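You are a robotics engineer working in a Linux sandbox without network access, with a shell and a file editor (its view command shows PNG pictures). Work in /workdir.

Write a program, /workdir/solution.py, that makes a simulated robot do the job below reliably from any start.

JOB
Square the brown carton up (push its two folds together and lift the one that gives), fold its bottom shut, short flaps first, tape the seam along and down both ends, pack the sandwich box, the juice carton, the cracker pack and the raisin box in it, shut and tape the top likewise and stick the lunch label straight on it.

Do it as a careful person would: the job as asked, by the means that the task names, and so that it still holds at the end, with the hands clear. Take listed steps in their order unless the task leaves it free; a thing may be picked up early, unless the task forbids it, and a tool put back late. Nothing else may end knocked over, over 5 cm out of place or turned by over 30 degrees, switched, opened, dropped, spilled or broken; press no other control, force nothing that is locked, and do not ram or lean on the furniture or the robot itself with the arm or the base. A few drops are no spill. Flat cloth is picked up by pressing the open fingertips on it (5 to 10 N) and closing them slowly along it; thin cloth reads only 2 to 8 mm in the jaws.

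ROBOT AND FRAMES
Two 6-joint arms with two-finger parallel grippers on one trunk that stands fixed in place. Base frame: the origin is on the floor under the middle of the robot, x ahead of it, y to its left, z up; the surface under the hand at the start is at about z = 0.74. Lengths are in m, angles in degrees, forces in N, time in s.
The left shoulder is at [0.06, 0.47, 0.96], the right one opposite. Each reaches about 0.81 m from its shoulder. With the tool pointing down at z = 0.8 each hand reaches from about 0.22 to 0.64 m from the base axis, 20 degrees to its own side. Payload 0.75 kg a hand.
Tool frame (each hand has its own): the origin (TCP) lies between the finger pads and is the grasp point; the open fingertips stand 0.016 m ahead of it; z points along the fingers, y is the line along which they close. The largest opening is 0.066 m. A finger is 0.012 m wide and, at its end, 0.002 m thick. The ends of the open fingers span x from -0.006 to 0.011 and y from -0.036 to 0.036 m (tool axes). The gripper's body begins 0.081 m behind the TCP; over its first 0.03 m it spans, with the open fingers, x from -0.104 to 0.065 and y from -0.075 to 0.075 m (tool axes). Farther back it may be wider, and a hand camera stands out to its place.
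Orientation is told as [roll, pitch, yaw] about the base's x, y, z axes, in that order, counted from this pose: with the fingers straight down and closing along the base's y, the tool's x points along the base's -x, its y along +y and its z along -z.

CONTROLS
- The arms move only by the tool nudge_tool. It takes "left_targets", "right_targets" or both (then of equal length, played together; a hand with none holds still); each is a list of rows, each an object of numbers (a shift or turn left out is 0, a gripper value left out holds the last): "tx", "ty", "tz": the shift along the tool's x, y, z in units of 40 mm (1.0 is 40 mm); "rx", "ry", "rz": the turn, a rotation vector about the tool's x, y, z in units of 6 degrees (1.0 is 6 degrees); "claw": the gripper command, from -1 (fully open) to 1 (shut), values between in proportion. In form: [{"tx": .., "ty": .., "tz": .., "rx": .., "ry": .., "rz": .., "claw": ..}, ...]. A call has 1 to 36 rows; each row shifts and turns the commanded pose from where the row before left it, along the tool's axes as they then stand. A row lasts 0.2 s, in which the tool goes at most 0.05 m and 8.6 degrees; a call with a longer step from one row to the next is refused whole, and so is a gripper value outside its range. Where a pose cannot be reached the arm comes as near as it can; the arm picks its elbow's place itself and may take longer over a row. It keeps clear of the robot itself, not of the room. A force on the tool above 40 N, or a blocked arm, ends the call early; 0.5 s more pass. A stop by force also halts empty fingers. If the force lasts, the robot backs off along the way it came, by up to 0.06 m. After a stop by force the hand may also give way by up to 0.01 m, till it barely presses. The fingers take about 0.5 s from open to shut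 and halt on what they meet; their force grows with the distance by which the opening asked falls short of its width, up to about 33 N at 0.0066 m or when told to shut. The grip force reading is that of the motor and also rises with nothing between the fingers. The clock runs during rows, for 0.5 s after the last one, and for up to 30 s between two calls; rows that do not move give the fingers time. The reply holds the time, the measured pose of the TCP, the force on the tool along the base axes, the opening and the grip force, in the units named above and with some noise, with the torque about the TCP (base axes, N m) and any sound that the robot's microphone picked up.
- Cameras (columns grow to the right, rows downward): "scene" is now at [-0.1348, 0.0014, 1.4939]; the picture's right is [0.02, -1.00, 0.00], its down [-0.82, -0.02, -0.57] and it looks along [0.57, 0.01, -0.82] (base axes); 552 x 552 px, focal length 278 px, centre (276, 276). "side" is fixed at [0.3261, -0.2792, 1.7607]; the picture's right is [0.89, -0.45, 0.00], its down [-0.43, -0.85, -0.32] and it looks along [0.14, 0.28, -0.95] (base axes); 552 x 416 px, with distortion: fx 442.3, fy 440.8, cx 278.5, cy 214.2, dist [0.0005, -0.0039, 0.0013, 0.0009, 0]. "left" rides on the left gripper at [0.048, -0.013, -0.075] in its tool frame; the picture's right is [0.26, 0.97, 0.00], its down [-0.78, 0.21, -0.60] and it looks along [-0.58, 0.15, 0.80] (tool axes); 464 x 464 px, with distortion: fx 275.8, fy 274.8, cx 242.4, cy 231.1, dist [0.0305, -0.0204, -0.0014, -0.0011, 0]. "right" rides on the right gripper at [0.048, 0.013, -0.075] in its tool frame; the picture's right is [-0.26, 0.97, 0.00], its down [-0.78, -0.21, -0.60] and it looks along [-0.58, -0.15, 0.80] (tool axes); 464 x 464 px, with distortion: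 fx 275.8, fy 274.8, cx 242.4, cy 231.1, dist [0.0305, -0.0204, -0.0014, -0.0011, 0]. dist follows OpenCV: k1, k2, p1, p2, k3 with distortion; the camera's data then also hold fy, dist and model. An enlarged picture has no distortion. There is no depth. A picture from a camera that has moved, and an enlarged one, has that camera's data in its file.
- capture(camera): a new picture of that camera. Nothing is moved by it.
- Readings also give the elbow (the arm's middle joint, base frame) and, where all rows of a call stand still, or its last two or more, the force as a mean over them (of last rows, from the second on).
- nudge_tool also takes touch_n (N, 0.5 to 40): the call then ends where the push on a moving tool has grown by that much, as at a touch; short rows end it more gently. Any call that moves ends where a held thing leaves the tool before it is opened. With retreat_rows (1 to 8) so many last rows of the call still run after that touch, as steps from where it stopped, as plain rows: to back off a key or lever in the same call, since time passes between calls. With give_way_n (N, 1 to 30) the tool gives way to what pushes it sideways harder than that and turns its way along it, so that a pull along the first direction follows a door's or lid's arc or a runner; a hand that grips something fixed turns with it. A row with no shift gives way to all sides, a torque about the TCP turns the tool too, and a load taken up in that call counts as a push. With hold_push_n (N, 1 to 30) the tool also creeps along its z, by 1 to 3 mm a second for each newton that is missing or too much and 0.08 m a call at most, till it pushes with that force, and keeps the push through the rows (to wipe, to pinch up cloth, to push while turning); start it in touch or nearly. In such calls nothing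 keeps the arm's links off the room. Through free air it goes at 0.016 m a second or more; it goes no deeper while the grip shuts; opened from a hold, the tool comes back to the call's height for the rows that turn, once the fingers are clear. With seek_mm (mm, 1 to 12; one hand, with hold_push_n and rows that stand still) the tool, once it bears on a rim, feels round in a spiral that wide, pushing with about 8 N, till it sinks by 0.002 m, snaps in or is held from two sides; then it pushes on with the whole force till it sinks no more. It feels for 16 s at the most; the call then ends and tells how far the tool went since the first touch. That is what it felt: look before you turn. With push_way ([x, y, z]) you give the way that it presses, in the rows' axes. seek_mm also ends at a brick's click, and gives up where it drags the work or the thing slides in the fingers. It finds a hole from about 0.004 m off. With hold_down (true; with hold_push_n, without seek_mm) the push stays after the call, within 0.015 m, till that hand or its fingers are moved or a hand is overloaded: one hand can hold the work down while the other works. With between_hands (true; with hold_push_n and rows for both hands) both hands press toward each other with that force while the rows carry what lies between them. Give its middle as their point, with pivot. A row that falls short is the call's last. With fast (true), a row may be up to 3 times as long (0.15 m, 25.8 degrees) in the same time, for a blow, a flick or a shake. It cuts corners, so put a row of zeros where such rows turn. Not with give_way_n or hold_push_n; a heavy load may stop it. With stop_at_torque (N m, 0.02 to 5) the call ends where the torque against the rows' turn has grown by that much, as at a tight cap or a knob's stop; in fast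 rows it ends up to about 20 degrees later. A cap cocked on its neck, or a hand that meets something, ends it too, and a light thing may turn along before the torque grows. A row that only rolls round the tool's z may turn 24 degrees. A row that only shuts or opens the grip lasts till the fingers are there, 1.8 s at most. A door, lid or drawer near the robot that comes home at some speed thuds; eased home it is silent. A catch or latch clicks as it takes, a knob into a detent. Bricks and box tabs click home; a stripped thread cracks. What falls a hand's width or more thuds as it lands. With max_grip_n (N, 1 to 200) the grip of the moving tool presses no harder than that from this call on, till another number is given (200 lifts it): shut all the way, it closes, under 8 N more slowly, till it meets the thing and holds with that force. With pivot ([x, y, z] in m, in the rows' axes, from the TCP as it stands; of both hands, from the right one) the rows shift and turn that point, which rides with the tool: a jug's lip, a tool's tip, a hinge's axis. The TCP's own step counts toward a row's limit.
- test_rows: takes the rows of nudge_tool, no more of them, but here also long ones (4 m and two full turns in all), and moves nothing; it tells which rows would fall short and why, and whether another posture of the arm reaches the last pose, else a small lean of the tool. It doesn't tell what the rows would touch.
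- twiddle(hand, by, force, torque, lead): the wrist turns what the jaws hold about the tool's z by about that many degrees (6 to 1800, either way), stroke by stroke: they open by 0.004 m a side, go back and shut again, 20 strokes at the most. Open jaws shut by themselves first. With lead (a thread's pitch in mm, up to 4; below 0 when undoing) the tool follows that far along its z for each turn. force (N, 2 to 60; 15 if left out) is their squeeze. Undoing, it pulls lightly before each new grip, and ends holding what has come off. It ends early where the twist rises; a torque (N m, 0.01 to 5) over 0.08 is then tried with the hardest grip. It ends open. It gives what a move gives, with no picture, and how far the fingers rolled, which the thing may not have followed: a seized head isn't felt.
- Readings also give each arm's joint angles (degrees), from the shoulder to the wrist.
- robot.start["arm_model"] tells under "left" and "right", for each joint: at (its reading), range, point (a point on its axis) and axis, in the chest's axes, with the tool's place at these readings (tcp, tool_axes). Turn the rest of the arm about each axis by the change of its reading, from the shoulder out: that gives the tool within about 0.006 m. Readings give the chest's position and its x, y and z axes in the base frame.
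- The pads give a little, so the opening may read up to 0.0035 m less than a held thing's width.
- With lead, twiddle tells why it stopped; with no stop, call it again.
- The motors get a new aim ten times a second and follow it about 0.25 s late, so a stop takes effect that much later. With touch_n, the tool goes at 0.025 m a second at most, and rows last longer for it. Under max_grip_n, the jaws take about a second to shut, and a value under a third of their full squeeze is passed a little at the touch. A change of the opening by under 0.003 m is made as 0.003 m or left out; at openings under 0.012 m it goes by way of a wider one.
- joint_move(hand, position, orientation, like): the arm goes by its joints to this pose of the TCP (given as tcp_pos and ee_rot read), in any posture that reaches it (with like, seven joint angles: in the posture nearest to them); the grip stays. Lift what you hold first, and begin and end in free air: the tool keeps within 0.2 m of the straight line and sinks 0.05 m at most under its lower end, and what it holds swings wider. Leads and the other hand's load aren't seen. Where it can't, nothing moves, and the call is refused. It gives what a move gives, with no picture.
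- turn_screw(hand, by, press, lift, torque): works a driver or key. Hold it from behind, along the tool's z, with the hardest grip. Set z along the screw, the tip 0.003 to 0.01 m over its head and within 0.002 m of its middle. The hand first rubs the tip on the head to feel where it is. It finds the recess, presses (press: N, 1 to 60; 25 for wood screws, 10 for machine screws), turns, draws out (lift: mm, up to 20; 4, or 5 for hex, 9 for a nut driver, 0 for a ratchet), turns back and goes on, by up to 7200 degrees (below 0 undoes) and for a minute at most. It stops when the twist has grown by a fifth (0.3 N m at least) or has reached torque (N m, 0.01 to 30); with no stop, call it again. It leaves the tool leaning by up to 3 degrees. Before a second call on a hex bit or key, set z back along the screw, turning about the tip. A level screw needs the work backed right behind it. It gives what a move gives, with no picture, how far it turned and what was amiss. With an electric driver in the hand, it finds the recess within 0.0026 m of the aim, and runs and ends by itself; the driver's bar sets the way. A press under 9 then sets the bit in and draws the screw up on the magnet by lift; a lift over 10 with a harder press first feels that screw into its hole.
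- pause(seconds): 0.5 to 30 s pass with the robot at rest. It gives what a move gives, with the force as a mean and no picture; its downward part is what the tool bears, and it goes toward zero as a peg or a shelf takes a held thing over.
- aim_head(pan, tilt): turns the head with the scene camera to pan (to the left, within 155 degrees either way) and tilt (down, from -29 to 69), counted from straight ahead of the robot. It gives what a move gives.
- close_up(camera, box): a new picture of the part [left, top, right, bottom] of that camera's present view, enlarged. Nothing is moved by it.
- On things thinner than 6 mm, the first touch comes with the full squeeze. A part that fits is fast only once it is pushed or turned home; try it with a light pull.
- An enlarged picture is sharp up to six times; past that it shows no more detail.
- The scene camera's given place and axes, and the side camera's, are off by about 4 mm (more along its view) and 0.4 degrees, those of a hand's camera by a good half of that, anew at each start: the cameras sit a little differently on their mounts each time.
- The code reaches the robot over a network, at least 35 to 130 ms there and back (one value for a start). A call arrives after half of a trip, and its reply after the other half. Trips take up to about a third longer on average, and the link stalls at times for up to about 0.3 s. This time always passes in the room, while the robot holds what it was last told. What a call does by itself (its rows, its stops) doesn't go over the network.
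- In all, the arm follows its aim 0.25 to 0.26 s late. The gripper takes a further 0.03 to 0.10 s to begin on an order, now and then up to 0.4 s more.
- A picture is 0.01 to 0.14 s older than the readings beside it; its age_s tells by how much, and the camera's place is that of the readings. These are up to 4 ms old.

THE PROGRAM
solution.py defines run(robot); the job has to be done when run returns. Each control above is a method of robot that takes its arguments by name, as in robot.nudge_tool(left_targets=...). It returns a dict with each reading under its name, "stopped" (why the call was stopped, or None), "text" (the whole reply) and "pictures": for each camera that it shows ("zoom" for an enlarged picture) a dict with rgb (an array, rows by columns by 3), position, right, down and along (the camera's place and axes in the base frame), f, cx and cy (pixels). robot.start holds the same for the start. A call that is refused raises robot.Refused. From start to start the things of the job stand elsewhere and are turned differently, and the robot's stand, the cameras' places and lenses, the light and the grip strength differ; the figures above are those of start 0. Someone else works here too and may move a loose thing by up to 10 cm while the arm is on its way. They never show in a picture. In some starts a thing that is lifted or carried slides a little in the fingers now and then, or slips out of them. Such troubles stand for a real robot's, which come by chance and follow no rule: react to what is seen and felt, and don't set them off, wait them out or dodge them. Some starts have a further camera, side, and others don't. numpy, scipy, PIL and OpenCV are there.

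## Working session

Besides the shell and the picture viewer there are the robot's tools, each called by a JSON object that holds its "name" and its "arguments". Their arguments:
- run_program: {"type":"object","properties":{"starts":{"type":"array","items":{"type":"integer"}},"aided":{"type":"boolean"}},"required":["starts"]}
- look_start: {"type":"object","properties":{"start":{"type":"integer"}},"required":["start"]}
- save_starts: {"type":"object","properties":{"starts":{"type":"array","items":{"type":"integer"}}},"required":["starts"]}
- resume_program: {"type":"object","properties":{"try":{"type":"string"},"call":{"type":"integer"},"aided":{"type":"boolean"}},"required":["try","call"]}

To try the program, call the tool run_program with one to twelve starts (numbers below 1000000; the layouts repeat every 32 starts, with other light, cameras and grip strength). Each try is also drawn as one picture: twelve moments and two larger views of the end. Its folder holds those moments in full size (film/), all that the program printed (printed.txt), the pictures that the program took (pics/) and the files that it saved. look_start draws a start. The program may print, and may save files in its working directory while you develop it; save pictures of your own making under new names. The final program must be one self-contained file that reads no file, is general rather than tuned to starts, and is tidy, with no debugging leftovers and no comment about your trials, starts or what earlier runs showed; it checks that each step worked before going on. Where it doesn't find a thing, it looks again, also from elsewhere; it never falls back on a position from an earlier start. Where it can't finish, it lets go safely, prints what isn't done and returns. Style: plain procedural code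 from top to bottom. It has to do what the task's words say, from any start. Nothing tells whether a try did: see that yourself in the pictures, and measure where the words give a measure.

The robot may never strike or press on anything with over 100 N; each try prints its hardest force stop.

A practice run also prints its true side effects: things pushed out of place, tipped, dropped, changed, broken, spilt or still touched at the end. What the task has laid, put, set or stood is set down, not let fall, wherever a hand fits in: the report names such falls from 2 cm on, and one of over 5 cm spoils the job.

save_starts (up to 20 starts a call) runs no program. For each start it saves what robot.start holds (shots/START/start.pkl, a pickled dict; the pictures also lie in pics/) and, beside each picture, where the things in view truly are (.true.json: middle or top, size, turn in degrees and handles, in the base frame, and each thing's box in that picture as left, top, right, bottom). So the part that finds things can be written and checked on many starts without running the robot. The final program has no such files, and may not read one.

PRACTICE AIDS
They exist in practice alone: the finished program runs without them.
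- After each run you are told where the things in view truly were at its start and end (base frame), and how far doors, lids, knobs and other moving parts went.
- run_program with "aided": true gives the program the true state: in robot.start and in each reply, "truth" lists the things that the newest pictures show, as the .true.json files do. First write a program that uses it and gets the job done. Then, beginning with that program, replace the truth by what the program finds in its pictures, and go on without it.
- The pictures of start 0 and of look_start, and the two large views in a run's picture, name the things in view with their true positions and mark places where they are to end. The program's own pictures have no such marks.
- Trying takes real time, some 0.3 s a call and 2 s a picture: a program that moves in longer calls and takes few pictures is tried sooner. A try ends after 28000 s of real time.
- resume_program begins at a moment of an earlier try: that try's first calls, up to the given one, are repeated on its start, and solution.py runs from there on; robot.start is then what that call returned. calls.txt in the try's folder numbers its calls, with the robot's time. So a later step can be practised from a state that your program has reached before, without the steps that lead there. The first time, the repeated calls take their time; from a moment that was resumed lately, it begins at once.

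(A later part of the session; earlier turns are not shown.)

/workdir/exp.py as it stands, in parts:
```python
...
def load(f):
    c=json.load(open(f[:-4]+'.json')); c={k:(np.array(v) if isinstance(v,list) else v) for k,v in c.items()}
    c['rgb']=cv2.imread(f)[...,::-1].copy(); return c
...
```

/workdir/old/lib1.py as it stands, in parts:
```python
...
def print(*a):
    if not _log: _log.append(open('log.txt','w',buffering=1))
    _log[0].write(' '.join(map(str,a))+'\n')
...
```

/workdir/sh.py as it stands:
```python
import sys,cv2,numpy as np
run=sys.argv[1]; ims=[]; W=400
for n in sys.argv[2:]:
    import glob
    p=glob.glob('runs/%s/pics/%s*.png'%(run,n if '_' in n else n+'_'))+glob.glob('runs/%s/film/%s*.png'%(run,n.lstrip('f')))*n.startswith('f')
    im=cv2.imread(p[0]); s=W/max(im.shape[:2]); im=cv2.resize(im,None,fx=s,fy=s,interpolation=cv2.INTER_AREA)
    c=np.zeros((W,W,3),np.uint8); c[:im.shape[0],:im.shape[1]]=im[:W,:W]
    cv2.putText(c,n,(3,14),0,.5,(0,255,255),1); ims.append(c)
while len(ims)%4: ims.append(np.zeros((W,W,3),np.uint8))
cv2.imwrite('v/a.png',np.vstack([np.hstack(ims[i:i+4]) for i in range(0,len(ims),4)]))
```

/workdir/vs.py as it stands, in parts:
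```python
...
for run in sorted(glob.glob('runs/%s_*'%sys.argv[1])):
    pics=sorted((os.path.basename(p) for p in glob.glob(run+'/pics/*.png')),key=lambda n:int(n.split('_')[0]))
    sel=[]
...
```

```bash
cd /workdir && python3 sh.py 133_start32217 229 244 277 287 295 309 318 327 341 374 383 386 581 595 609 618 626 641 672 682 684 && sed -n 1752,2130p solution.py
```

```text
def hanging(droop_angle=48):
    """The gun in the tool's axes, as it hangs from the fingers."""
    R = np.column_stack([vec(cosd(droop_angle), 0, sind(droop_angle)), -Y, vec(sind(droop_angle), 0, -cosd(droop_angle))])
    return vec(0, 0, 0.006) + R @ vec(0.047, 0.0165, 0.014), R


def gun_grasp(gun, lean=0):
    return compose(gun, (vec(-0.053, -0.017, -0.005 + 0.02 * sind(lean)), rx(-lean) @ np.diag([1, -1, -1])))


def gun_arc(gun):
    """The hand's way from the gun lying flat to the gun hanging free, its nose staying on the table at first."""
    grasp, nose = gun_grasp(gun), gun[1][:, 0]
    return [shifted(grasp, 0.22 * sind(a) * Z + 0.2 * (1 - cosd(a)) * nose) for a in range(0, 51, 10)] + [shifted(grasp, 0.24 * Z + 0.06 * nose)]


def off_body(pose):
    return gap_to(placed(pose, GRIPPER), BODY)


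def grip_gun(lean):
    """Shut the fingers lightly on the handle, after a look from close by."""
    grasp = gun_grasp(S["at"]["gun"], lean)
    approach("right", [shifted(grasp, 0.09 * Z), grasp], grip=0.066)
    go("right", shifted(grasp, 0.045 * Z))
    cam = hand_picture("right")
    gun = settle(cam, gun_parts(cam), S["at"]["gun"], (0.003, 0.003, 0))
    if norm(gun[0] - S["at"]["gun"][0]) > 0.02 or share(cam, colour(cam, "red"), placed(gun, HANDLE)) < 0.6:
        raise Trouble("the tape gun has been moved")
    note_gun(gun)
    go("right", shifted(gun_grasp(gun, lean), 0.035 * Z), grip=0.042 + lean / 3000, least=3)
    go("right", gun_grasp(gun, lean), speed=0.06)
    width = jaws("right", 0, 6, max_grip_n=15)
    if not 0.015 < width < 0.027 + lean / 2000:
        raise Trouble("the fingers have missed the tape gun's handle")


def slide_gun(goal):
    """Slide the gun over the table; the fingers lean where it lies too near the robot to be taken from straight above."""
    lean = max(range(0, 21, 4), key=lambda lean: min(0.01, off_body(gun_grasp(S["at"]["gun"], lean))))
    grip_gun(lean)
    go("right", gun_grasp(goal, lean), speed=0.04, spin=12)
    jaws("right", 0.05, max_grip_n=200)
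    note_gun(goal)
    step("right", 0.09 * Z)


def room_for_gun(gun, carton):
    """How far the gun's handle and the hand on it stay from the shut carton."""
    return gap_to(np.vstack([placed(gun, HANDLE[0]), placed(gun_grasp(gun), GRIPPER)]), [(shifted(carton, (LID - 1) * Z), vec(END, FLANK, 1))])


def make_room():
    """Slide the gun aside for the time being if it lies too near the place for taping."""
    def cost(gun):
        others = crowding(placed(gun, GUN_POINTS), 0.02, ("carton", "gun", "gun handle")) + lack(off_body(gun_grasp(gun)), 0.015)
        return lack(room_for_gun(gun, carton), 0.035) + others + 30 * norm(gun[0] - p)

    look_for_gun()
    carton, (p, R) = lying(TAPING_PLACE, ON_FLAPS), S["at"]["gun"]
    if room_for_gun((p, R), carton) < 0.015 and "gun's place" not in S:
        moves = product((0.02, 0.04, 0.06, 0.08), (-120, -105, -90, -75), (0, 10, 20))
        aside = min(((p + far * heading(way), R @ rz(yaw)) for far, way, yaw in moves), key=cost)
        slide_gun(aside)
        S["gun's place"] = p + (aside[0] - p) * min(1, 0.035 / norm(aside[0] - p)), aside[1]
        park("right")
        look_for_gun()


def fallen(x):
    """The gun on the table, from the place of its roll's axle, a yaw, its turn about that axle and how far it is tipped up."""
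    R = rz(x[2]) @ rx(-x[4]) @ rz(x[3])
    return vec(*(x[:2] - R[:2] @ AXLE), TABLE - (GUN_POINTS @ R[2]).min()), R


def gun_match(cam):
    """A function that tells what area of red and of tape a fallen gun accounts for in this picture."""
    red, tape = ((colour(cam, name) - 0.4) * past_deck(cam) for name in ("red", "tape"))
    red = np.minimum(red, free_of("red things", table_places(cam)))
    pixel = (norm(S["at"]["gun"][0] - cam["position"]) / cam["f"]) ** 2

    def match(x):
        gun = fallen(x)
        hub_shown = (cam["position"] - gun[0]) @ gun[1][:, 2] > 0
        face = HUB if hub_shown else PLATE
        parts = (red, HANDLE, 1), (red, face, hub_shown), (tape, np.concatenate([ROLL, STRAND, face]), 1), (tape, face, -1)
        return pixel * sum(sign * under(cam, weights, placed(gun, solids))[0] for weights, solids, sign in parts)

    return match


def find_fallen_gun(cam):
    """The numbers of the gun, be it flat or on an edge."""
    match, red, fits = gun_match(cam), colour(cam, "red") * free_of("red things", table_places(cam)), []
    for spin, tip in ((0, 0), (-22, 90), (15, 90), (49, 90), (187, 90)):
        handle = placed(fallen(vec(0, 0, 0, spin, tip)), HANDLE[0].mean(0))
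        places = scattered(cam, red, vec(*S["at"]["gun"][0][:2], handle[2]), 0.28, 0.02)
        starts = [vec(*(p - rz(yaw) @ handle)[:2], yaw, spin, tip) for p in places for yaw in range(-180, 180, 15)]
        fits.append(best_of(match, starts, (0.008, 0.008, 4, tip / 20, 0)))
    x, area = max(fits, key=lambda fit: fit[1])
    return x if area > 0.0035 else None


def tipping_way(gun):
    """The hand over the roll of a gun that stands on an edge, on that roll, and where its open finger has pushed the gun over."""
    nose, side, hub = gun[1].T
    up = unit(Z + side * np.sign(side[2]))
    grasp = placed(gun, AXLE) + 0.04 * up, axes(-up, x=nose)
    return [shifted(grasp, 0.12 * up), grasp, shifted(grasp, 0.028 * Z - 0.09 * hub)]


def on_edge(gun, place):
    """This gun, still on its edge, where it has to stand so as to fall flat at this place and yaw."""
    hinge, R = (gun[0] - 0.029 * gun[1][:, 2]) * (1, 1, 0) + TABLE * Z, turn(90 * np.cross(gun[1][:, 2], Z))
    return compose(compose(lying(place, GUN_LEVEL), inverse(compose((hinge - R @ hinge, R), gun))), gun)


def tipping_place(gun):
    """The best place and yaw for this gun to fall flat at."""
    def cost(place):
        own, there, flat = ("gun", "gun handle"), on_edge(gun, place), lying(place, GUN_LEVEL)
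        points = np.vstack([placed(pose, GUN_POINTS) for pose in (blend(gun, there, 0.5), there, flat)])
        room = crowding(points, 0.012, own) + lack(points[:, 0].min() - S["edge"], 0.035)
        room += 2 * (1 - free_of("clutter", points[None] * (1, 1, 0) + TABLE * Z)).sum()
        return room + strain("right", tipping_way(there)[1:], own) + lack(off_body(gun_grasp(flat, 12)), 0.01) + 20 * norm(there[0] - gun[0])

    spots = numbers_of(S["gun's home"]) + list(product((0, 0.03, 0.06), (-0.06, 0, 0.06), (-40, -20, 0, 20, 40)))
    return best_place(cost, min(spots, key=cost), (0.015, 0.015, 8))


def right_gun():
    """Find a gun that has fallen; if it stands on an edge, slide it by its roll to a free place and tip it on to its plate."""
    x = seek("tape gun", find_fallen_gun, "right", S["at"]["gun"][0], 0.3)
    if x[4] == 0:
        note_gun(fallen(x))
        return
    mark("gun", lying(x, TABLE), (-0.19, -0.03), (0.19, 0.03, 0.16))
    approach("right", tipping_way(fallen(x))[:2], grip=0.066)
    go("right", blend(*tipping_way(fallen(x))[:2], 0.4))
    near, area = climb(gun_match(hand_picture("right")), x, (0.004, 0.004, 2, 2, 0))
    if norm(near[:2] - x[:2]) > 0.025 or area < 0.0035:
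        raise Trouble("the tape gun has been moved")
    gun = fallen(near)
    place = tipping_place(gun)
    (over, grasp, _), (_, there, pushed) = tipping_way(gun), tipping_way(on_edge(gun, place))
    go("right", blend(over, grasp, 0.6), least=3)
    go("right", grasp, speed=0.04)
    check_free("right", 0.009)
    if not 0.04 < jaws("right", 0, 6, max_grip_n=20) < 0.062:
        raise Trouble("the fingers have missed the tape gun's roll")
    go("right", [shifted(pose, 0.004 * Z) for pose in (grasp, there)], speed=0.05, spin=15)
    jaws("right", 0.066, max_grip_n=200)
    go("right", pushed, speed=0.03)
    note_gun(lying(place, GUN_LEVEL))
    step("right", 0.08 * Z)


def take_gun():
    for _ in range(3):
        park("right")
        look_for_gun()
        places = [shifted(S["at"]["gun"], out * S["at"]["gun"][1][:, 1]) for out in np.arange(0, 0.07, 0.003)]
        if off_body(gun_grasp(places[0])) > 0.004:
            break
        slide_gun(max(places[3:], key=lambda gun: min(0.01, off_body(gun_grasp(gun)))))
    grip_gun(0)
    S.setdefault("gun's home", S["at"]["gun"])
    take_up("right", "gun", placed(hanging(), GUN_POINTS), (0.42, vec(0.06, 0, 0.04)))
    del S["things"]["gun handle"]
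    go("right", gun_arc(S["at"]["gun"])[1:], speed=0.07)
    jaws("right", 0, max_grip_n=200)


def gun_in_hand():
    """Hold the gun up before the head to see by what angle it droops in the fingers."""
    R = rz(-25) @ NOSE_DOWN
    approach("right", [compose((vec(0.2, -0.22, 0.93) - R @ ROLLER, R), inverse(hanging()))])
    cam, tool = head_picture(vec(0.2, -0.22, 1), 0.15), pose_of("right")

    def solids(x):
        return placed(compose(tool, hanging(x[0])), np.concatenate([ROLL, STRAND])) + x[1] * cam["right"] + x[2] * cam["down"]

    tape = colour(cam, "tape")
    x, _ = best_of(lambda x: under(cam, tape - 0.3, solids(x))[0], [vec(a, 0, 0) for a in (34, 48, 62)], (3, 0.004, 0.004))
    if share(cam, tape, solids(x)) < 0.42 or not 30 < x[0] < 62 or norm(x[1:]) > 0.02:
        raise Trouble("the tape gun does not hang as it should")
    return x[0] + 1.4


def gun_slide():
    """As the hand's camera sees it: how far the gun droops, and how far it has slid toward its nose and toward its plate."""
    cam, tool = hand_picture("right"), pose_of("right")
    parts = gun_parts(cam)

    def score(x):
        gun = compose(tool, compose(hanging(x[0]), (vec(x[1] + 0.009, 0, -x[2] - 0.003), np.eye(3))))
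        return sum(under(cam, weights, placed(gun, solids))[0] for weights, solids in parts)

    x = best_of(score, product((36, 48, 60), (-0.01, 0.005, 0.02), (0, 0.012, 0.024)), (3, 0.004, 0.004))[0]
    return x


def gun_rest():
    """Where the gun is laid down: where it was lifted from, but after the top near its first place if it has been slid aside."""
    home = S.get("gun's home", S["at"]["gun"])
    return S.get("gun's place", home) if S["stance"] == "upright" else home


def lay_gun():
    gun, slide = gun_rest(), np.clip(gun_slide()[1:] + (0.001, -0.004), 0, 0.03)
    way = gun_arc(shifted(gun, slide[1] * Z - slide[0] * gun[1][:, 0]))[::-1]
    approach("right", way)
    go("right", way[1:3], speed=0.07)
    S["load"]["right"] = (0.0, np.zeros(3))
    with suppress(Trouble):  # a gun that has slid in the fingers can meet the table early
        go("right", way[3:], speed=0.07)
    if pose_of("right")[0][2] > way[-1][0][2] + 0.035:
        raise Trouble("the tape gun has not come down")
    jaws("right", 0.042)
    let_go("right")
    note_gun(gun)
    del S["gun's home"]
    step("right", 0.1 * Z)


def rolling(carton, held, along, height, lean):
    """The tool pose that has the gun's roller here, its handle leaning so far toward the near end."""
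    R = ry(-lean) @ NOSE_DOWN
    return compose(carton, compose((vec(along, 0, LID + height) - R @ ROLLER, R), inverse(held)))


def taping_way(carton, held):
    out, r = END + ROLLER_RADIUS, ROLLER_RADIUS
    stops = ((out + 0.015, 0.01, 0), (out + 0.015, -0.043, 0), (out, r, 0), (0.05, r, 15), (-END, r, 25),
             (-out - 0.008, r, 54), (-out - 0.014, -0.012, 56), (-out - 0.014, -0.047, 56), (-out - 0.06, 0.022, 35))
    return [rolling(carton, held, *at) for at in stops]


def bear_down(pose, push):
    """Press the roller down at this pose and follow till the flaps are met; returns how much lower they lie than thought."""
    depth = 0.0
    for _ in range(2):
        go("right", shifted(pose, -depth * Z), push=push, speed=0.03, least=3)
        depth += np.clip((placed(aim_of("right"), S["point"]["right"]) - placed(pose_of("right"), S["point"]["right"]))[2], -0.008, 0.008)
    if depth > 0.014:
        raise Trouble("the roller has missed the carton")
    go("right", shifted(pose, -depth * Z), speed=0.03)
    return depth


def hold_flaps_shut():
    """Press the long flaps down with the left hand; returns the carton's pose, which that may shift."""
    over_flaps, on_flaps = across_seam(standing(), 0, -0.04, 0.06), across_seam(standing(), 0, -0.032)
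    approach("left", [over_flaps, on_flaps], grip=0)
    confirm_carton()
    go("left", on_flaps, speed=0.05, push=-10 * Z)
    go("left", on_flaps, push=-20 * Z, least=3)
    place = fit_carton(carton_picture(), S["stance"], np.r_[S["carton"], S["skew"], SHUT], free=False)
    note_carton(S["stance"], place, S["skew"], (90, 90, 70, 70))
    return standing()


def draw_tape(droop_angle):
    """Hold the flaps shut with the left hand and roll the tape up the far end, along the seam and down the near end."""
    carton = hold_flaps_shut()
    u, w = carton[1][:, 0], carton[1][:, 1]
    out, r = END + ROLLER_RADIUS, ROLLER_RADIUS

    def at(along, height, lean, aside=0.003):
        return shifted(rolling(carton, hanging(droop_angle - lean / 20), along, height, lean), aside * w)

    S["point"]["right"] = placed(hanging(droop_angle), ROLLER)
    approach("right", taping_way(carton, hanging(droop_angle)))
    if np.any(gun_slide()[1:] > (0.018, 0.01)):
        raise Trouble("the tape gun has slid in the fingers")
    go("right", at(out + 0.015, -0.037, 0), speed=0.07)
    check_free("right", 0.009)
    go("right", at(out, -0.037, 0), speed=0.03, push=-10 * u, least=4)
    go("right", at(out, 0.006, 0), speed=0.03)
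    go("right", at(out, r + 0.006, 0), push=-2 * u, least=4)
    go("right", [at(out - 0.006, r + 0.01, 2), at(END - 0.016, r + 0.007, 6)], speed=0.03, push=-3 * u)
    top = r - bear_down(at(END - 0.018, r, 8), -12 * Z - 3 * u)
    go("right", at(0.05, top, 15), speed=0.04)
    go("left", across_seam(carton, 0, -0.032, 0.006), push=0 * Z, least=2)
    go("left", across_seam(carton, 0.02, 0.045, 0.03))
    go("left", across_seam(carton, 0.02, 0.045), speed=0.05)
    go("left", across_seam(carton, 0.02, 0.045), push=-15 * Z, least=3)
    top -= bear_down(at(0.05, top, 15), -12 * Z - 3 * u)
    go("right", [at(0, top, 18), at(-END + 0.004, top, 22)], speed=0.04)
    go("right", at(-END, top, 50), push=-6 * Z)
    go("right", at(-out - 0.008, r + 0.003, 54), speed=0.03, push=-2 * Z)
    for first, last, aside in ((-0.012, -0.012, 0.012), (-0.024, -0.045, 0.018)):  # the push sways the gun to the right
        go("right", at(-out - 0.014, first, 56, aside - 0.008), speed=0.04, push=0 * Z)
        go("right", at(-out, first, 56, aside), speed=0.03, push=10 * u, least=3)
        go("right", at(-out, last, 56, aside), speed=0.03)
        go("right", at(-out - 0.014, last, 56, 0.01), speed=0.04, push=0 * Z, least=2)
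    go("right", [at(-out - 0.06, 0.022, 35), at(-out - 0.06, 0.075, 20)], speed=0.06)
    S["point"]["right"] = 0.016 * Z
    go("left", across_seam(carton, 0.02, 0.045, 0.03), push=0 * Z)
    step("left", 0.05 * Z + 0.05 * w)


def tape_shown(cam, carton, spots):
    """For each of these places on the carton's middle line, whether its colour differs from the card on both sides."""
    picture = np.log(cv2.GaussianBlur(cam["rgb"].astype(np.float32), (0, 0), 1.5) + 5)
    at = project(cam, placed(carton, np.array(spots)[:, None] + np.outer((-0.012, 0.012, -0.042, 0.042), Y))) - 0.5
    colours = cv2.remap(picture, at.astype(np.float32), None, cv2.INTER_LINEAR)
    red, green, blue = (colours[:, :2] - colours[:, 2:]).mean(1).T
    return np.linalg.norm([red - green, green - blue, (red + green + blue) / 9], axis=0) > 0.04


def is_taped(carton):
    """See the tape along the seam and down the near end from the head, and down the far end from the right hand."""
    cam, end = head_picture(carton[0] + LID * Z, 0.15), placed(carton, vec(END, 0, 0.03))
    seam = tape_shown(cam, carton, [(along, 0, LID) for along in np.linspace(-0.095, 0.095, 20)])
    near = tape_shown(cam, carton, [(-END, 0, height) for height in (0.04, 0.032, 0.024)])
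    views = [looking_at("right", end, heading(S["carton"][2] + azimuth, tilt), 0.24) for azimuth in (120, 140, 160) for tilt in (35, 50)]
    approach("right", [min(views, key=lambda pose: strain("right", [pose], ()))], grip=0.066)
    far = tape_shown(hand_picture("right"), carton, [(END, 0, height) for height in (0.04, 0.032, 0.024)])
    return seam.mean() > 0.85 and near.all() and far.all()


def tape_seam(stance):
    if S["holding"] == "gun":
        lay_gun()
    if "gun's home" in S:
        right_gun()
    if not fold_long_flaps(stance):
        return False
    if min(S["flaps"][2:]) > 75:
        if is_taped(standing()):
            return True
        if S["done"].count(stance + " strip") >= 3:
            S["doubts"].append(f"the tape may not be whole on the side that was up with the carton {stance}")
            return True
    take_gun()
    draw_tape(gun_in_hand())
    S["done"].append(stance + " strip")
    S["flaps"][:] = SHUT
    lay_gun()


def put_gun_away():
    """Lay the gun in its place if it has fallen elsewhere."""
    if S["holding"] != "gun":
        if "gun's home" not in S:
            return True
        right_gun()
        if norm((numbers_of(S["at"]["gun"]) - numbers_of(gun_rest())) * (1, 1, 0.001)) < 0.015:
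            return True
        take_gun()
    lay_gun()


# ------------------------------------------------------------------ packing

# Per pack: its place along and across the carton and the height it rests at; how far from its middle it is held;
# the lean of the fingers on it, and its own tilt lengthwise and sideways as it is set down.
STOWAGE = {"sandwich box": (0.056, -0.002, 0.008, 0.045, 20, 8, 20), "juice carton": (-0.056, -0.003, 0.008, 0.042, 24, 8, -20),
           "cracker pack": (0, -0.008, 0.008, 0.034, 24, 8, 0), "raisin box": (0, -0.03, 0.036, 0.017, 24, 4, 0)}


def pack_grasp(name, offset, lean, tilt=0):
    """The tool in the axes of a pack whose y runs along it."""
    height = max(0, PACKS[name][1][2] / 2 - 0.014)
    return tip_at(vec(0, -offset, height), ry(tilt) @ axes(-cosd(lean) * Z - sind(lean) * Y, x=Y))


def stowing_way(carton, name):
    along, across, rest, offset, lean, tilt, roll = STOWAGE[name]
    corners, way = (CORNERS - 0.5) * PACKS[name][1][[1, 0, 2]], []
    for out, leaned, height in ((0.5, 0.5, 0.198), (0.5, 0.5, rest + 0.1), (0.9, 1, rest + 0.04), (1, 1, rest + 0.012), (1, 1, rest)):
        R = ry(-roll * leaned) @ rx(-tilt)
        middle = vec(along * out, across, TABLE - ON_BOTTOM + height - (corners @ R[2]).min())
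        way.append(compose(carton, compose((middle, R), pack_grasp(name, offset, lean))))
    return way


def easiest_grasp(name, pose, kinds=None):
```

View /workdir/v/a.png

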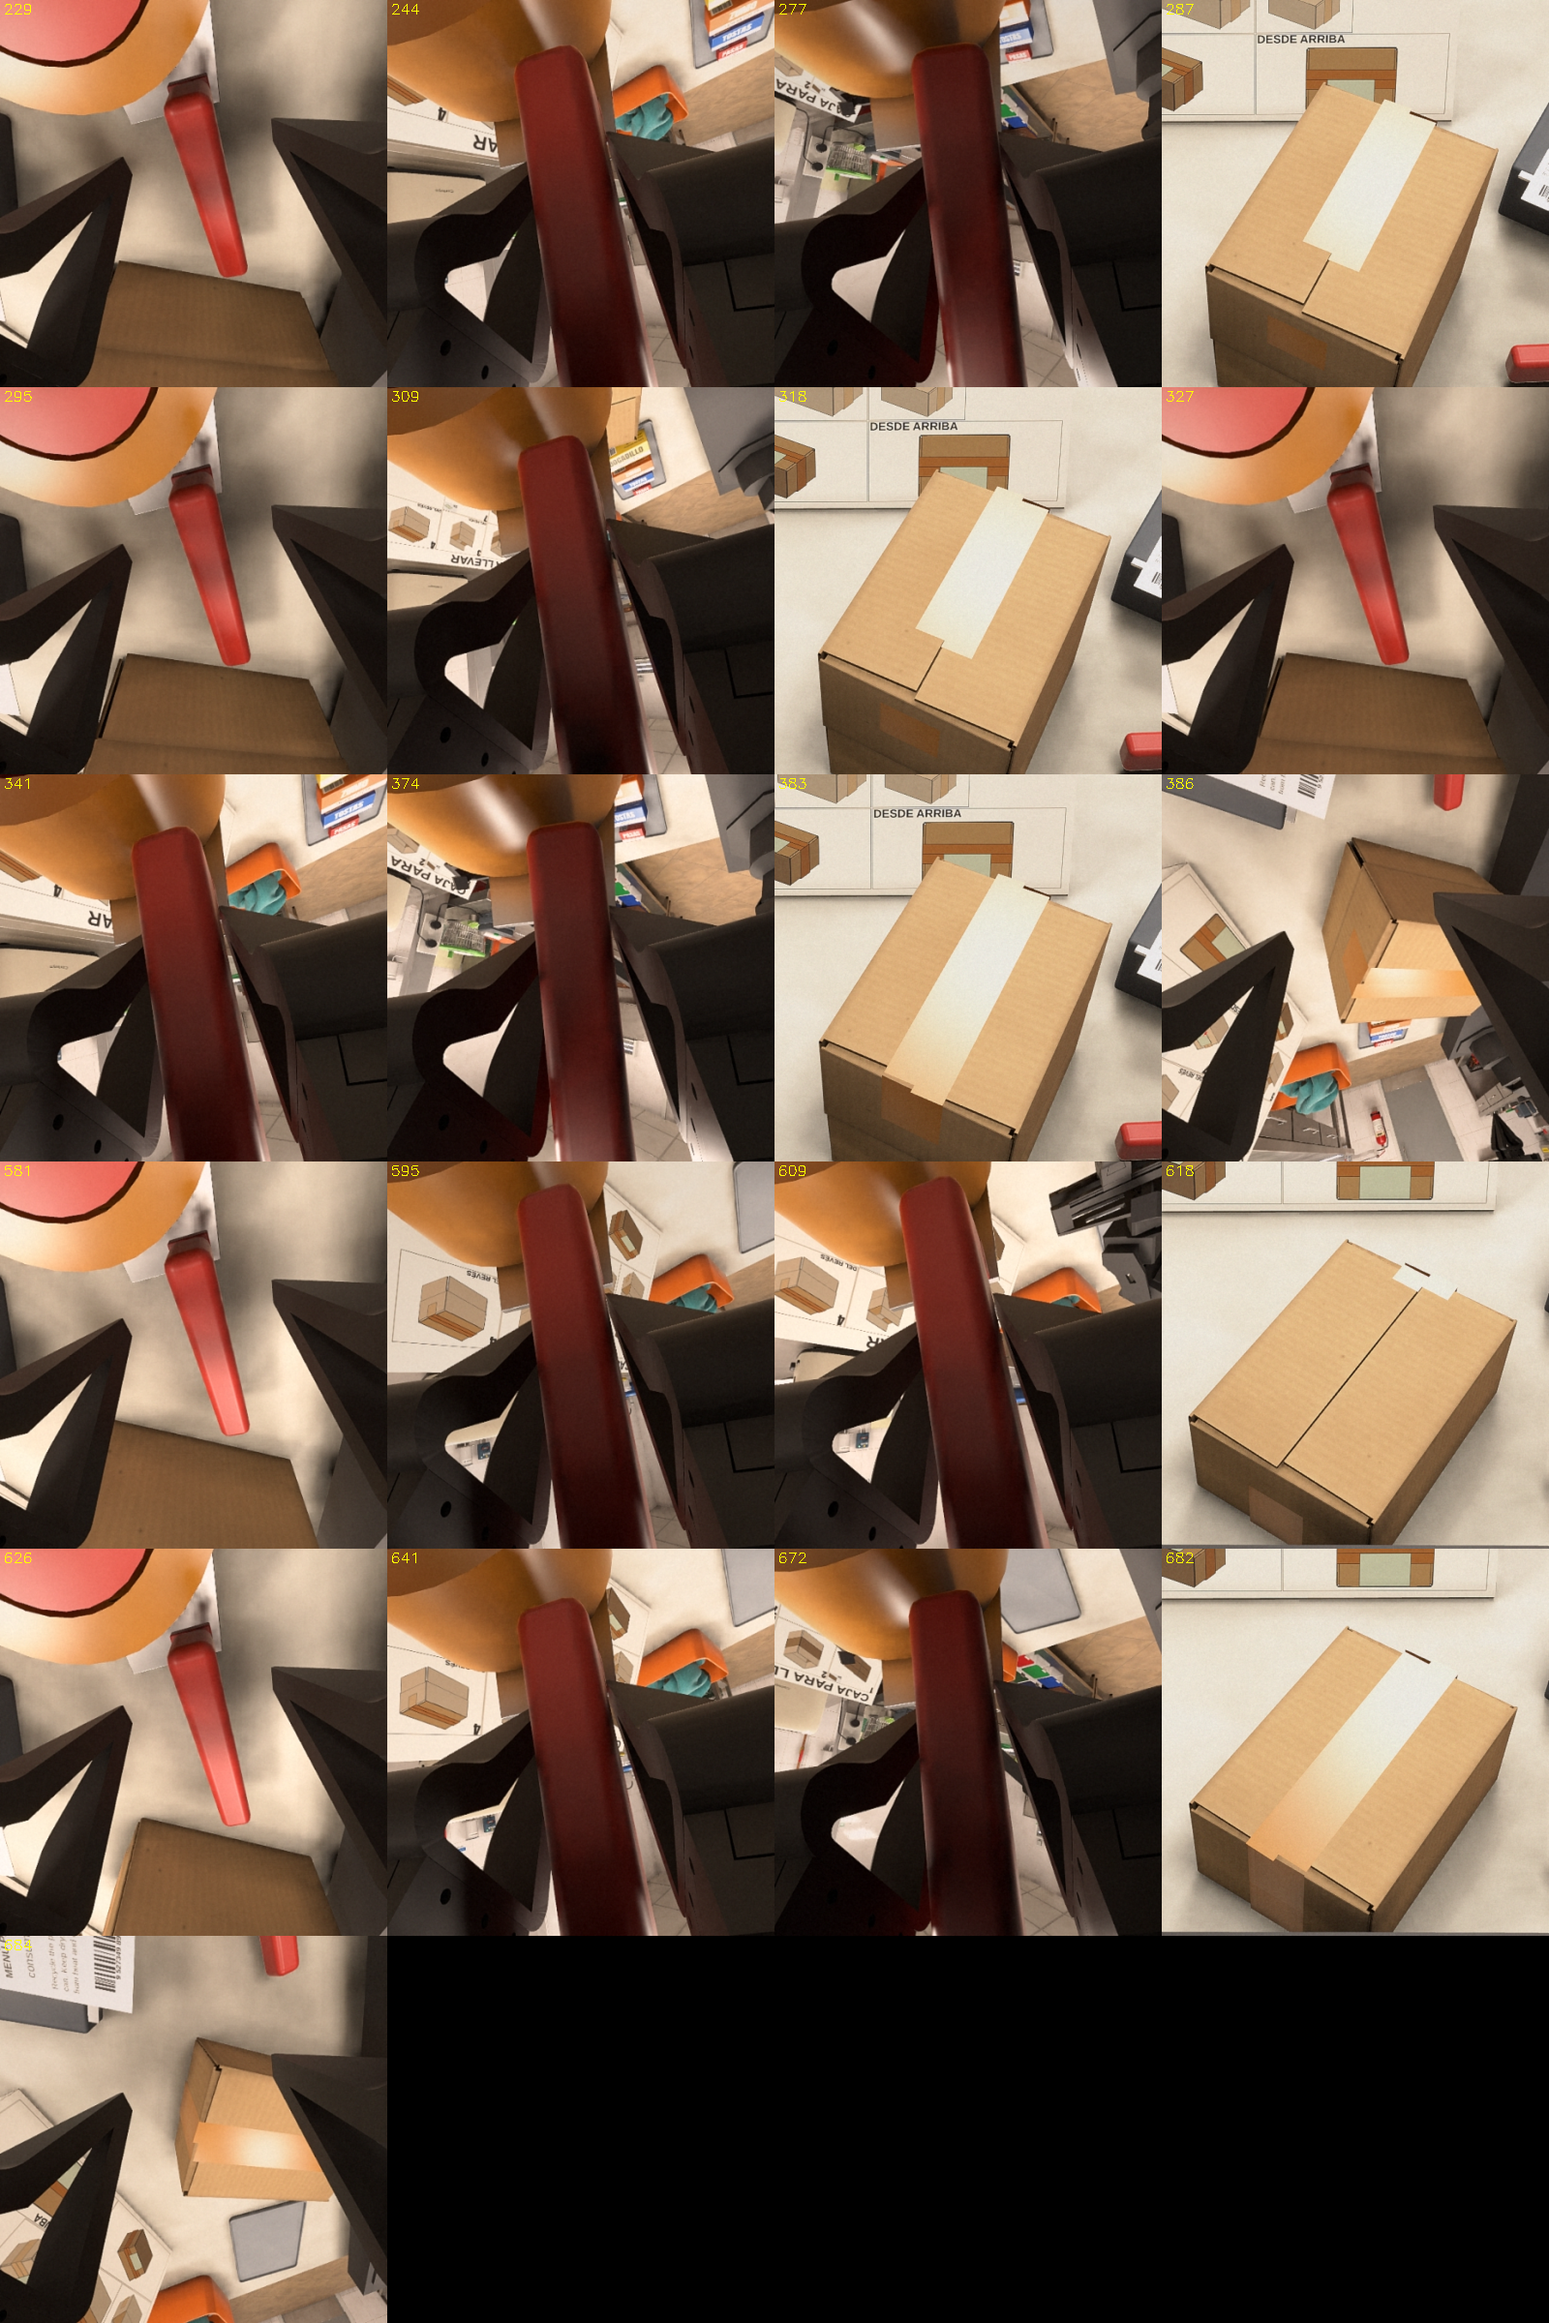

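```bash
cd /workdir && cat > cmpg.py <<'E'
import sys,os,glob,json,cv2,numpy as np
rows=[]
for run in sorted(glob.glob('runs/132_*')+glob.glob('runs/133_*')):
    pics=sorted((os.path.basename(p) for p in glob.glob(run+'/pics/*.png')),key=lambda n:int(n.split('_')[0]))
    sel=[]
    for i,n in enumerate(pics):
        if 'right' in n and 150<int(n.split('_')[0]):
            c=json.load(open(run+'/pics/'+n[:-4]+'.json')); a=np.array(c['along']); p=c['position']
            if p[2]<0.92 and p[1]<-0.15 and a[2]<-0.6:
                sel=[n,pics[i+1]]+[m for m in pics[i+2:] if 'right' in m][:1]; break
    print(run,sel)
    ims=[]
    for n in sel:
        im=cv2.imread(run+'/pics/'+n); s=260/max(im.shape[:2]); im=cv2.resize(im,None,fx=s,fy=s,interpolation=cv2.INTER_AREA)
        c=np.zeros((260,260,3),np.uint8); c[:im.shape[0],:im.shape[1]]=im[:260,:260]
        cv2.putText(c,run.split('start')[1]+' '+n[:-4],(3,14),0,.5,(255,0,0),2); ims.append(c)
    rows.append(np.hstack(ims))
cv2.imwrite('v/a.png',np.hstack([np.vstack(rows[:6]),np.vstack(rows[6:])]))
E
python3 cmpg.py; cat mk.sh; ls; sed -n 1040,1076p solution.py; sed -n 966,1003p solution.py
```

```text
runs/132_start32016 ['226_right.png', '234_zoom.png', '241_right.png']
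runs/132_start32050 ['217_right.png', '225_zoom.png', '232_right.png']
runs/132_start32084 ['232_right.png', '239_zoom.png', '247_right.png']
runs/132_start32117 ['216_right.png', '224_zoom.png', '231_right.png']
runs/132_start32150 ['219_right.png', '226_zoom.png', '234_right.png']
runs/132_start32184 ['218_right.png', '225_zoom.png', '233_right.png']
runs/133_start32217 ['216_right.png', '225_zoom.png', '229_right.png']
runs/133_start32250 ['219_right.png', '226_zoom.png', '234_right.png']
runs/133_start32283 ['219_right.png', '226_zoom.png', '234_right.png']
runs/133_start32291 ['217_right.png', '225_zoom.png', '229_right.png']
runs/133_start32327 ['217_right.png', '225_zoom.png', '232_right.png']
runs/133_start32362 ['234_right.png', '242_zoom.png', '249_right.png']
#!/bin/bash
# mk.sh 'python settings' [exp.py] : dev build
cd /workdir; cat src/[0-8]*.py dev.py $2 > solution.py; echo "$1" >> solution.py; python3 -m py_compile solution.py && echo built
__pycache__
_a.txt
_b.txt
_e.py
_t.py
ck
cmpg.py
dev.py
dr.sh
dry.py
drylib.py
ed.py
exp.py
fin.py
lay.py
lg.sh
mk.sh
mont.py
nv.py
off.py
old
pics
pk.py
probe.py
raw.py
runs
sh.py
shots
sm.sh
solution.py
src
start0
t1.py
t10.py
t11.py
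t12.py
t13.py
t14.py
t15.py
t2.py
t20.py
t21.py
t22.py
t23.py
t24.py
t25.py
t26.py
t27.py
t28.py
t3.py
t4.py
t40.py
t41.py
t42.py
t43.py
t5.py
t6.py
t7.py
t8.py
t9.py
tp.py
v
vs.py
zz.sh
    for name in PACKS:
        note_pack(name, seek(name, lambda cam: find_pack(cam, name, blue, 0.18), "left", blue, 0.24))
    a, b = S["at"]["sandwich box"][0], S["at"]["raisin box"][0]
    tray = vec(*(a + b)[:2] / 2, atand(*(a - b)[1::-1]))
    mark("tray", lying(tray, TABLE), (-0.148, -0.085, 0), (0.152, 0.085, 0.01))
    S["left edge"] = footprint(tray, (0.15, 0.085))[:, 1].max() + 0.04


def gun_parts(cam):
    red, tape = colour(cam, "red"), colour(cam, "tape")
    return [(2 * red - 1, HANDLE), (red - 0.5, HUB), (np.maximum(red, tape) - 0.5, ROLL)]


def find_gun(cam):
    red, tape = colour(cam, "red"), colour(cam, "tape")

    def score(x):
        pose = lying(x, GUN_LEVEL)
        return stands_out(cam, red, pose, HANDLE, 0.02) + share(cam, red, placed(pose, HUB)) / 2 + share(cam, tape, placed(pose, ROLL))

    handles = scattered(cam, red, vec(0.35, -0.28, GUN_LEVEL), 0.3, 0.016)
    x, best = best_of(score, [vec(*(p - rz(yaw) @ HANDLE[0].mean(0))[:2], yaw) for p in handles for yaw in range(-150, -20, 15)], (0.008, 0.008, 4))
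    return settle(cam, gun_parts(cam), lying(x, GUN_LEVEL)) if best > 1.15 else None


def note_gun(pose):
    S["at"]["gun"] = pose
    mark("gun", pose, (-0.03, -0.06, -0.029), (0.154, 0.065, 0.029))
    mark("gun handle", pose, (-0.157, -0.027, -0.029), (-0.03, -0.007, 0.015))


def look_for_gun():
    near = seek("tape gun", find_gun, "right", RIGHT_SIDE, 0.33)
    cam = head_picture(near[0], 0.18)
    note_gun(settle(cam, gun_parts(cam), near))


def block(centre, sides):
    return (centre + (CORNERS - 0.5) * sides)[None]


def drum(x, y, radius, low, high):
    return np.array([[(x + radius * cosd(a), y + radius * sind(a), z) for a in range(0, 360, 18) for z in (low, high)]])


def lying(x, z):
    """The pose of a thing from its place and yaw on the table."""
    return vec(x[0], x[1], z), rz(x[2])


def numbers_of(pose):
    return vec(pose[0][0], pose[0][1], atand(pose[1][1, 0], pose[1][0, 0]))


PACKS = {"sandwich box": ("yellow", vec(0.125, 0.052, 0.04)), "juice carton": ("orange", vec(0.118, 0.047, 0.038)),
         "cracker pack": ("blue", vec(0.1, 0.045, 0.028)), "raisin box": ("red", vec(0.062, 0.042, 0.022))}
TRAY_TOP, GUN_LEVEL, LABEL_LEVEL = TABLE + 0.004, TABLE + 0.029, TABLE + 0.075
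LEFT_SIDE, RIGHT_SIDE = vec(0.42, 0.33, TABLE), vec(0.43, -0.33, TABLE)
AXLE, ROLLER, ROLLER_RADIUS = vec(0.033, 0.0105, -0.002), vec(0.1415, -0.0505, 0), 0.012
HANDLE = block(vec(-0.093, -0.017, 0), (0.128, 0.02, 0.03))
ROLL, HUB = drum(*AXLE[:2], 0.054, -0.023, 0.025), drum(*AXLE[:2], 0.037, 0.024, 0.025)
STRAND = drum(*ROLLER[:2], ROLLER_RADIUS, -0.023, 0.025)
STRAND[0, 8:16, :2] = 0.06, 0.045
PLATE = np.hstack([ROLL[:, ::2], STRAND[:, ::2]])
LABEL, LABEL_BAND = block(0 * X, (0.114, 0.076, 0)), block(0.045 * X, (0.024, 0.076, 0))


def settle(cam, parts, pose, steps=(0.004, 0.004, 2)):
    """The pose on the table, near this one, at which the solids of all parts best cover their weights."""
    def score(x):
        return sum(under(cam, weights, placed(lying(x, pose[0][2]), solids))[0] for weights, solids in parts)

    return lying(climb(score, numbers_of(pose), steps)[0], pose[0][2])
```

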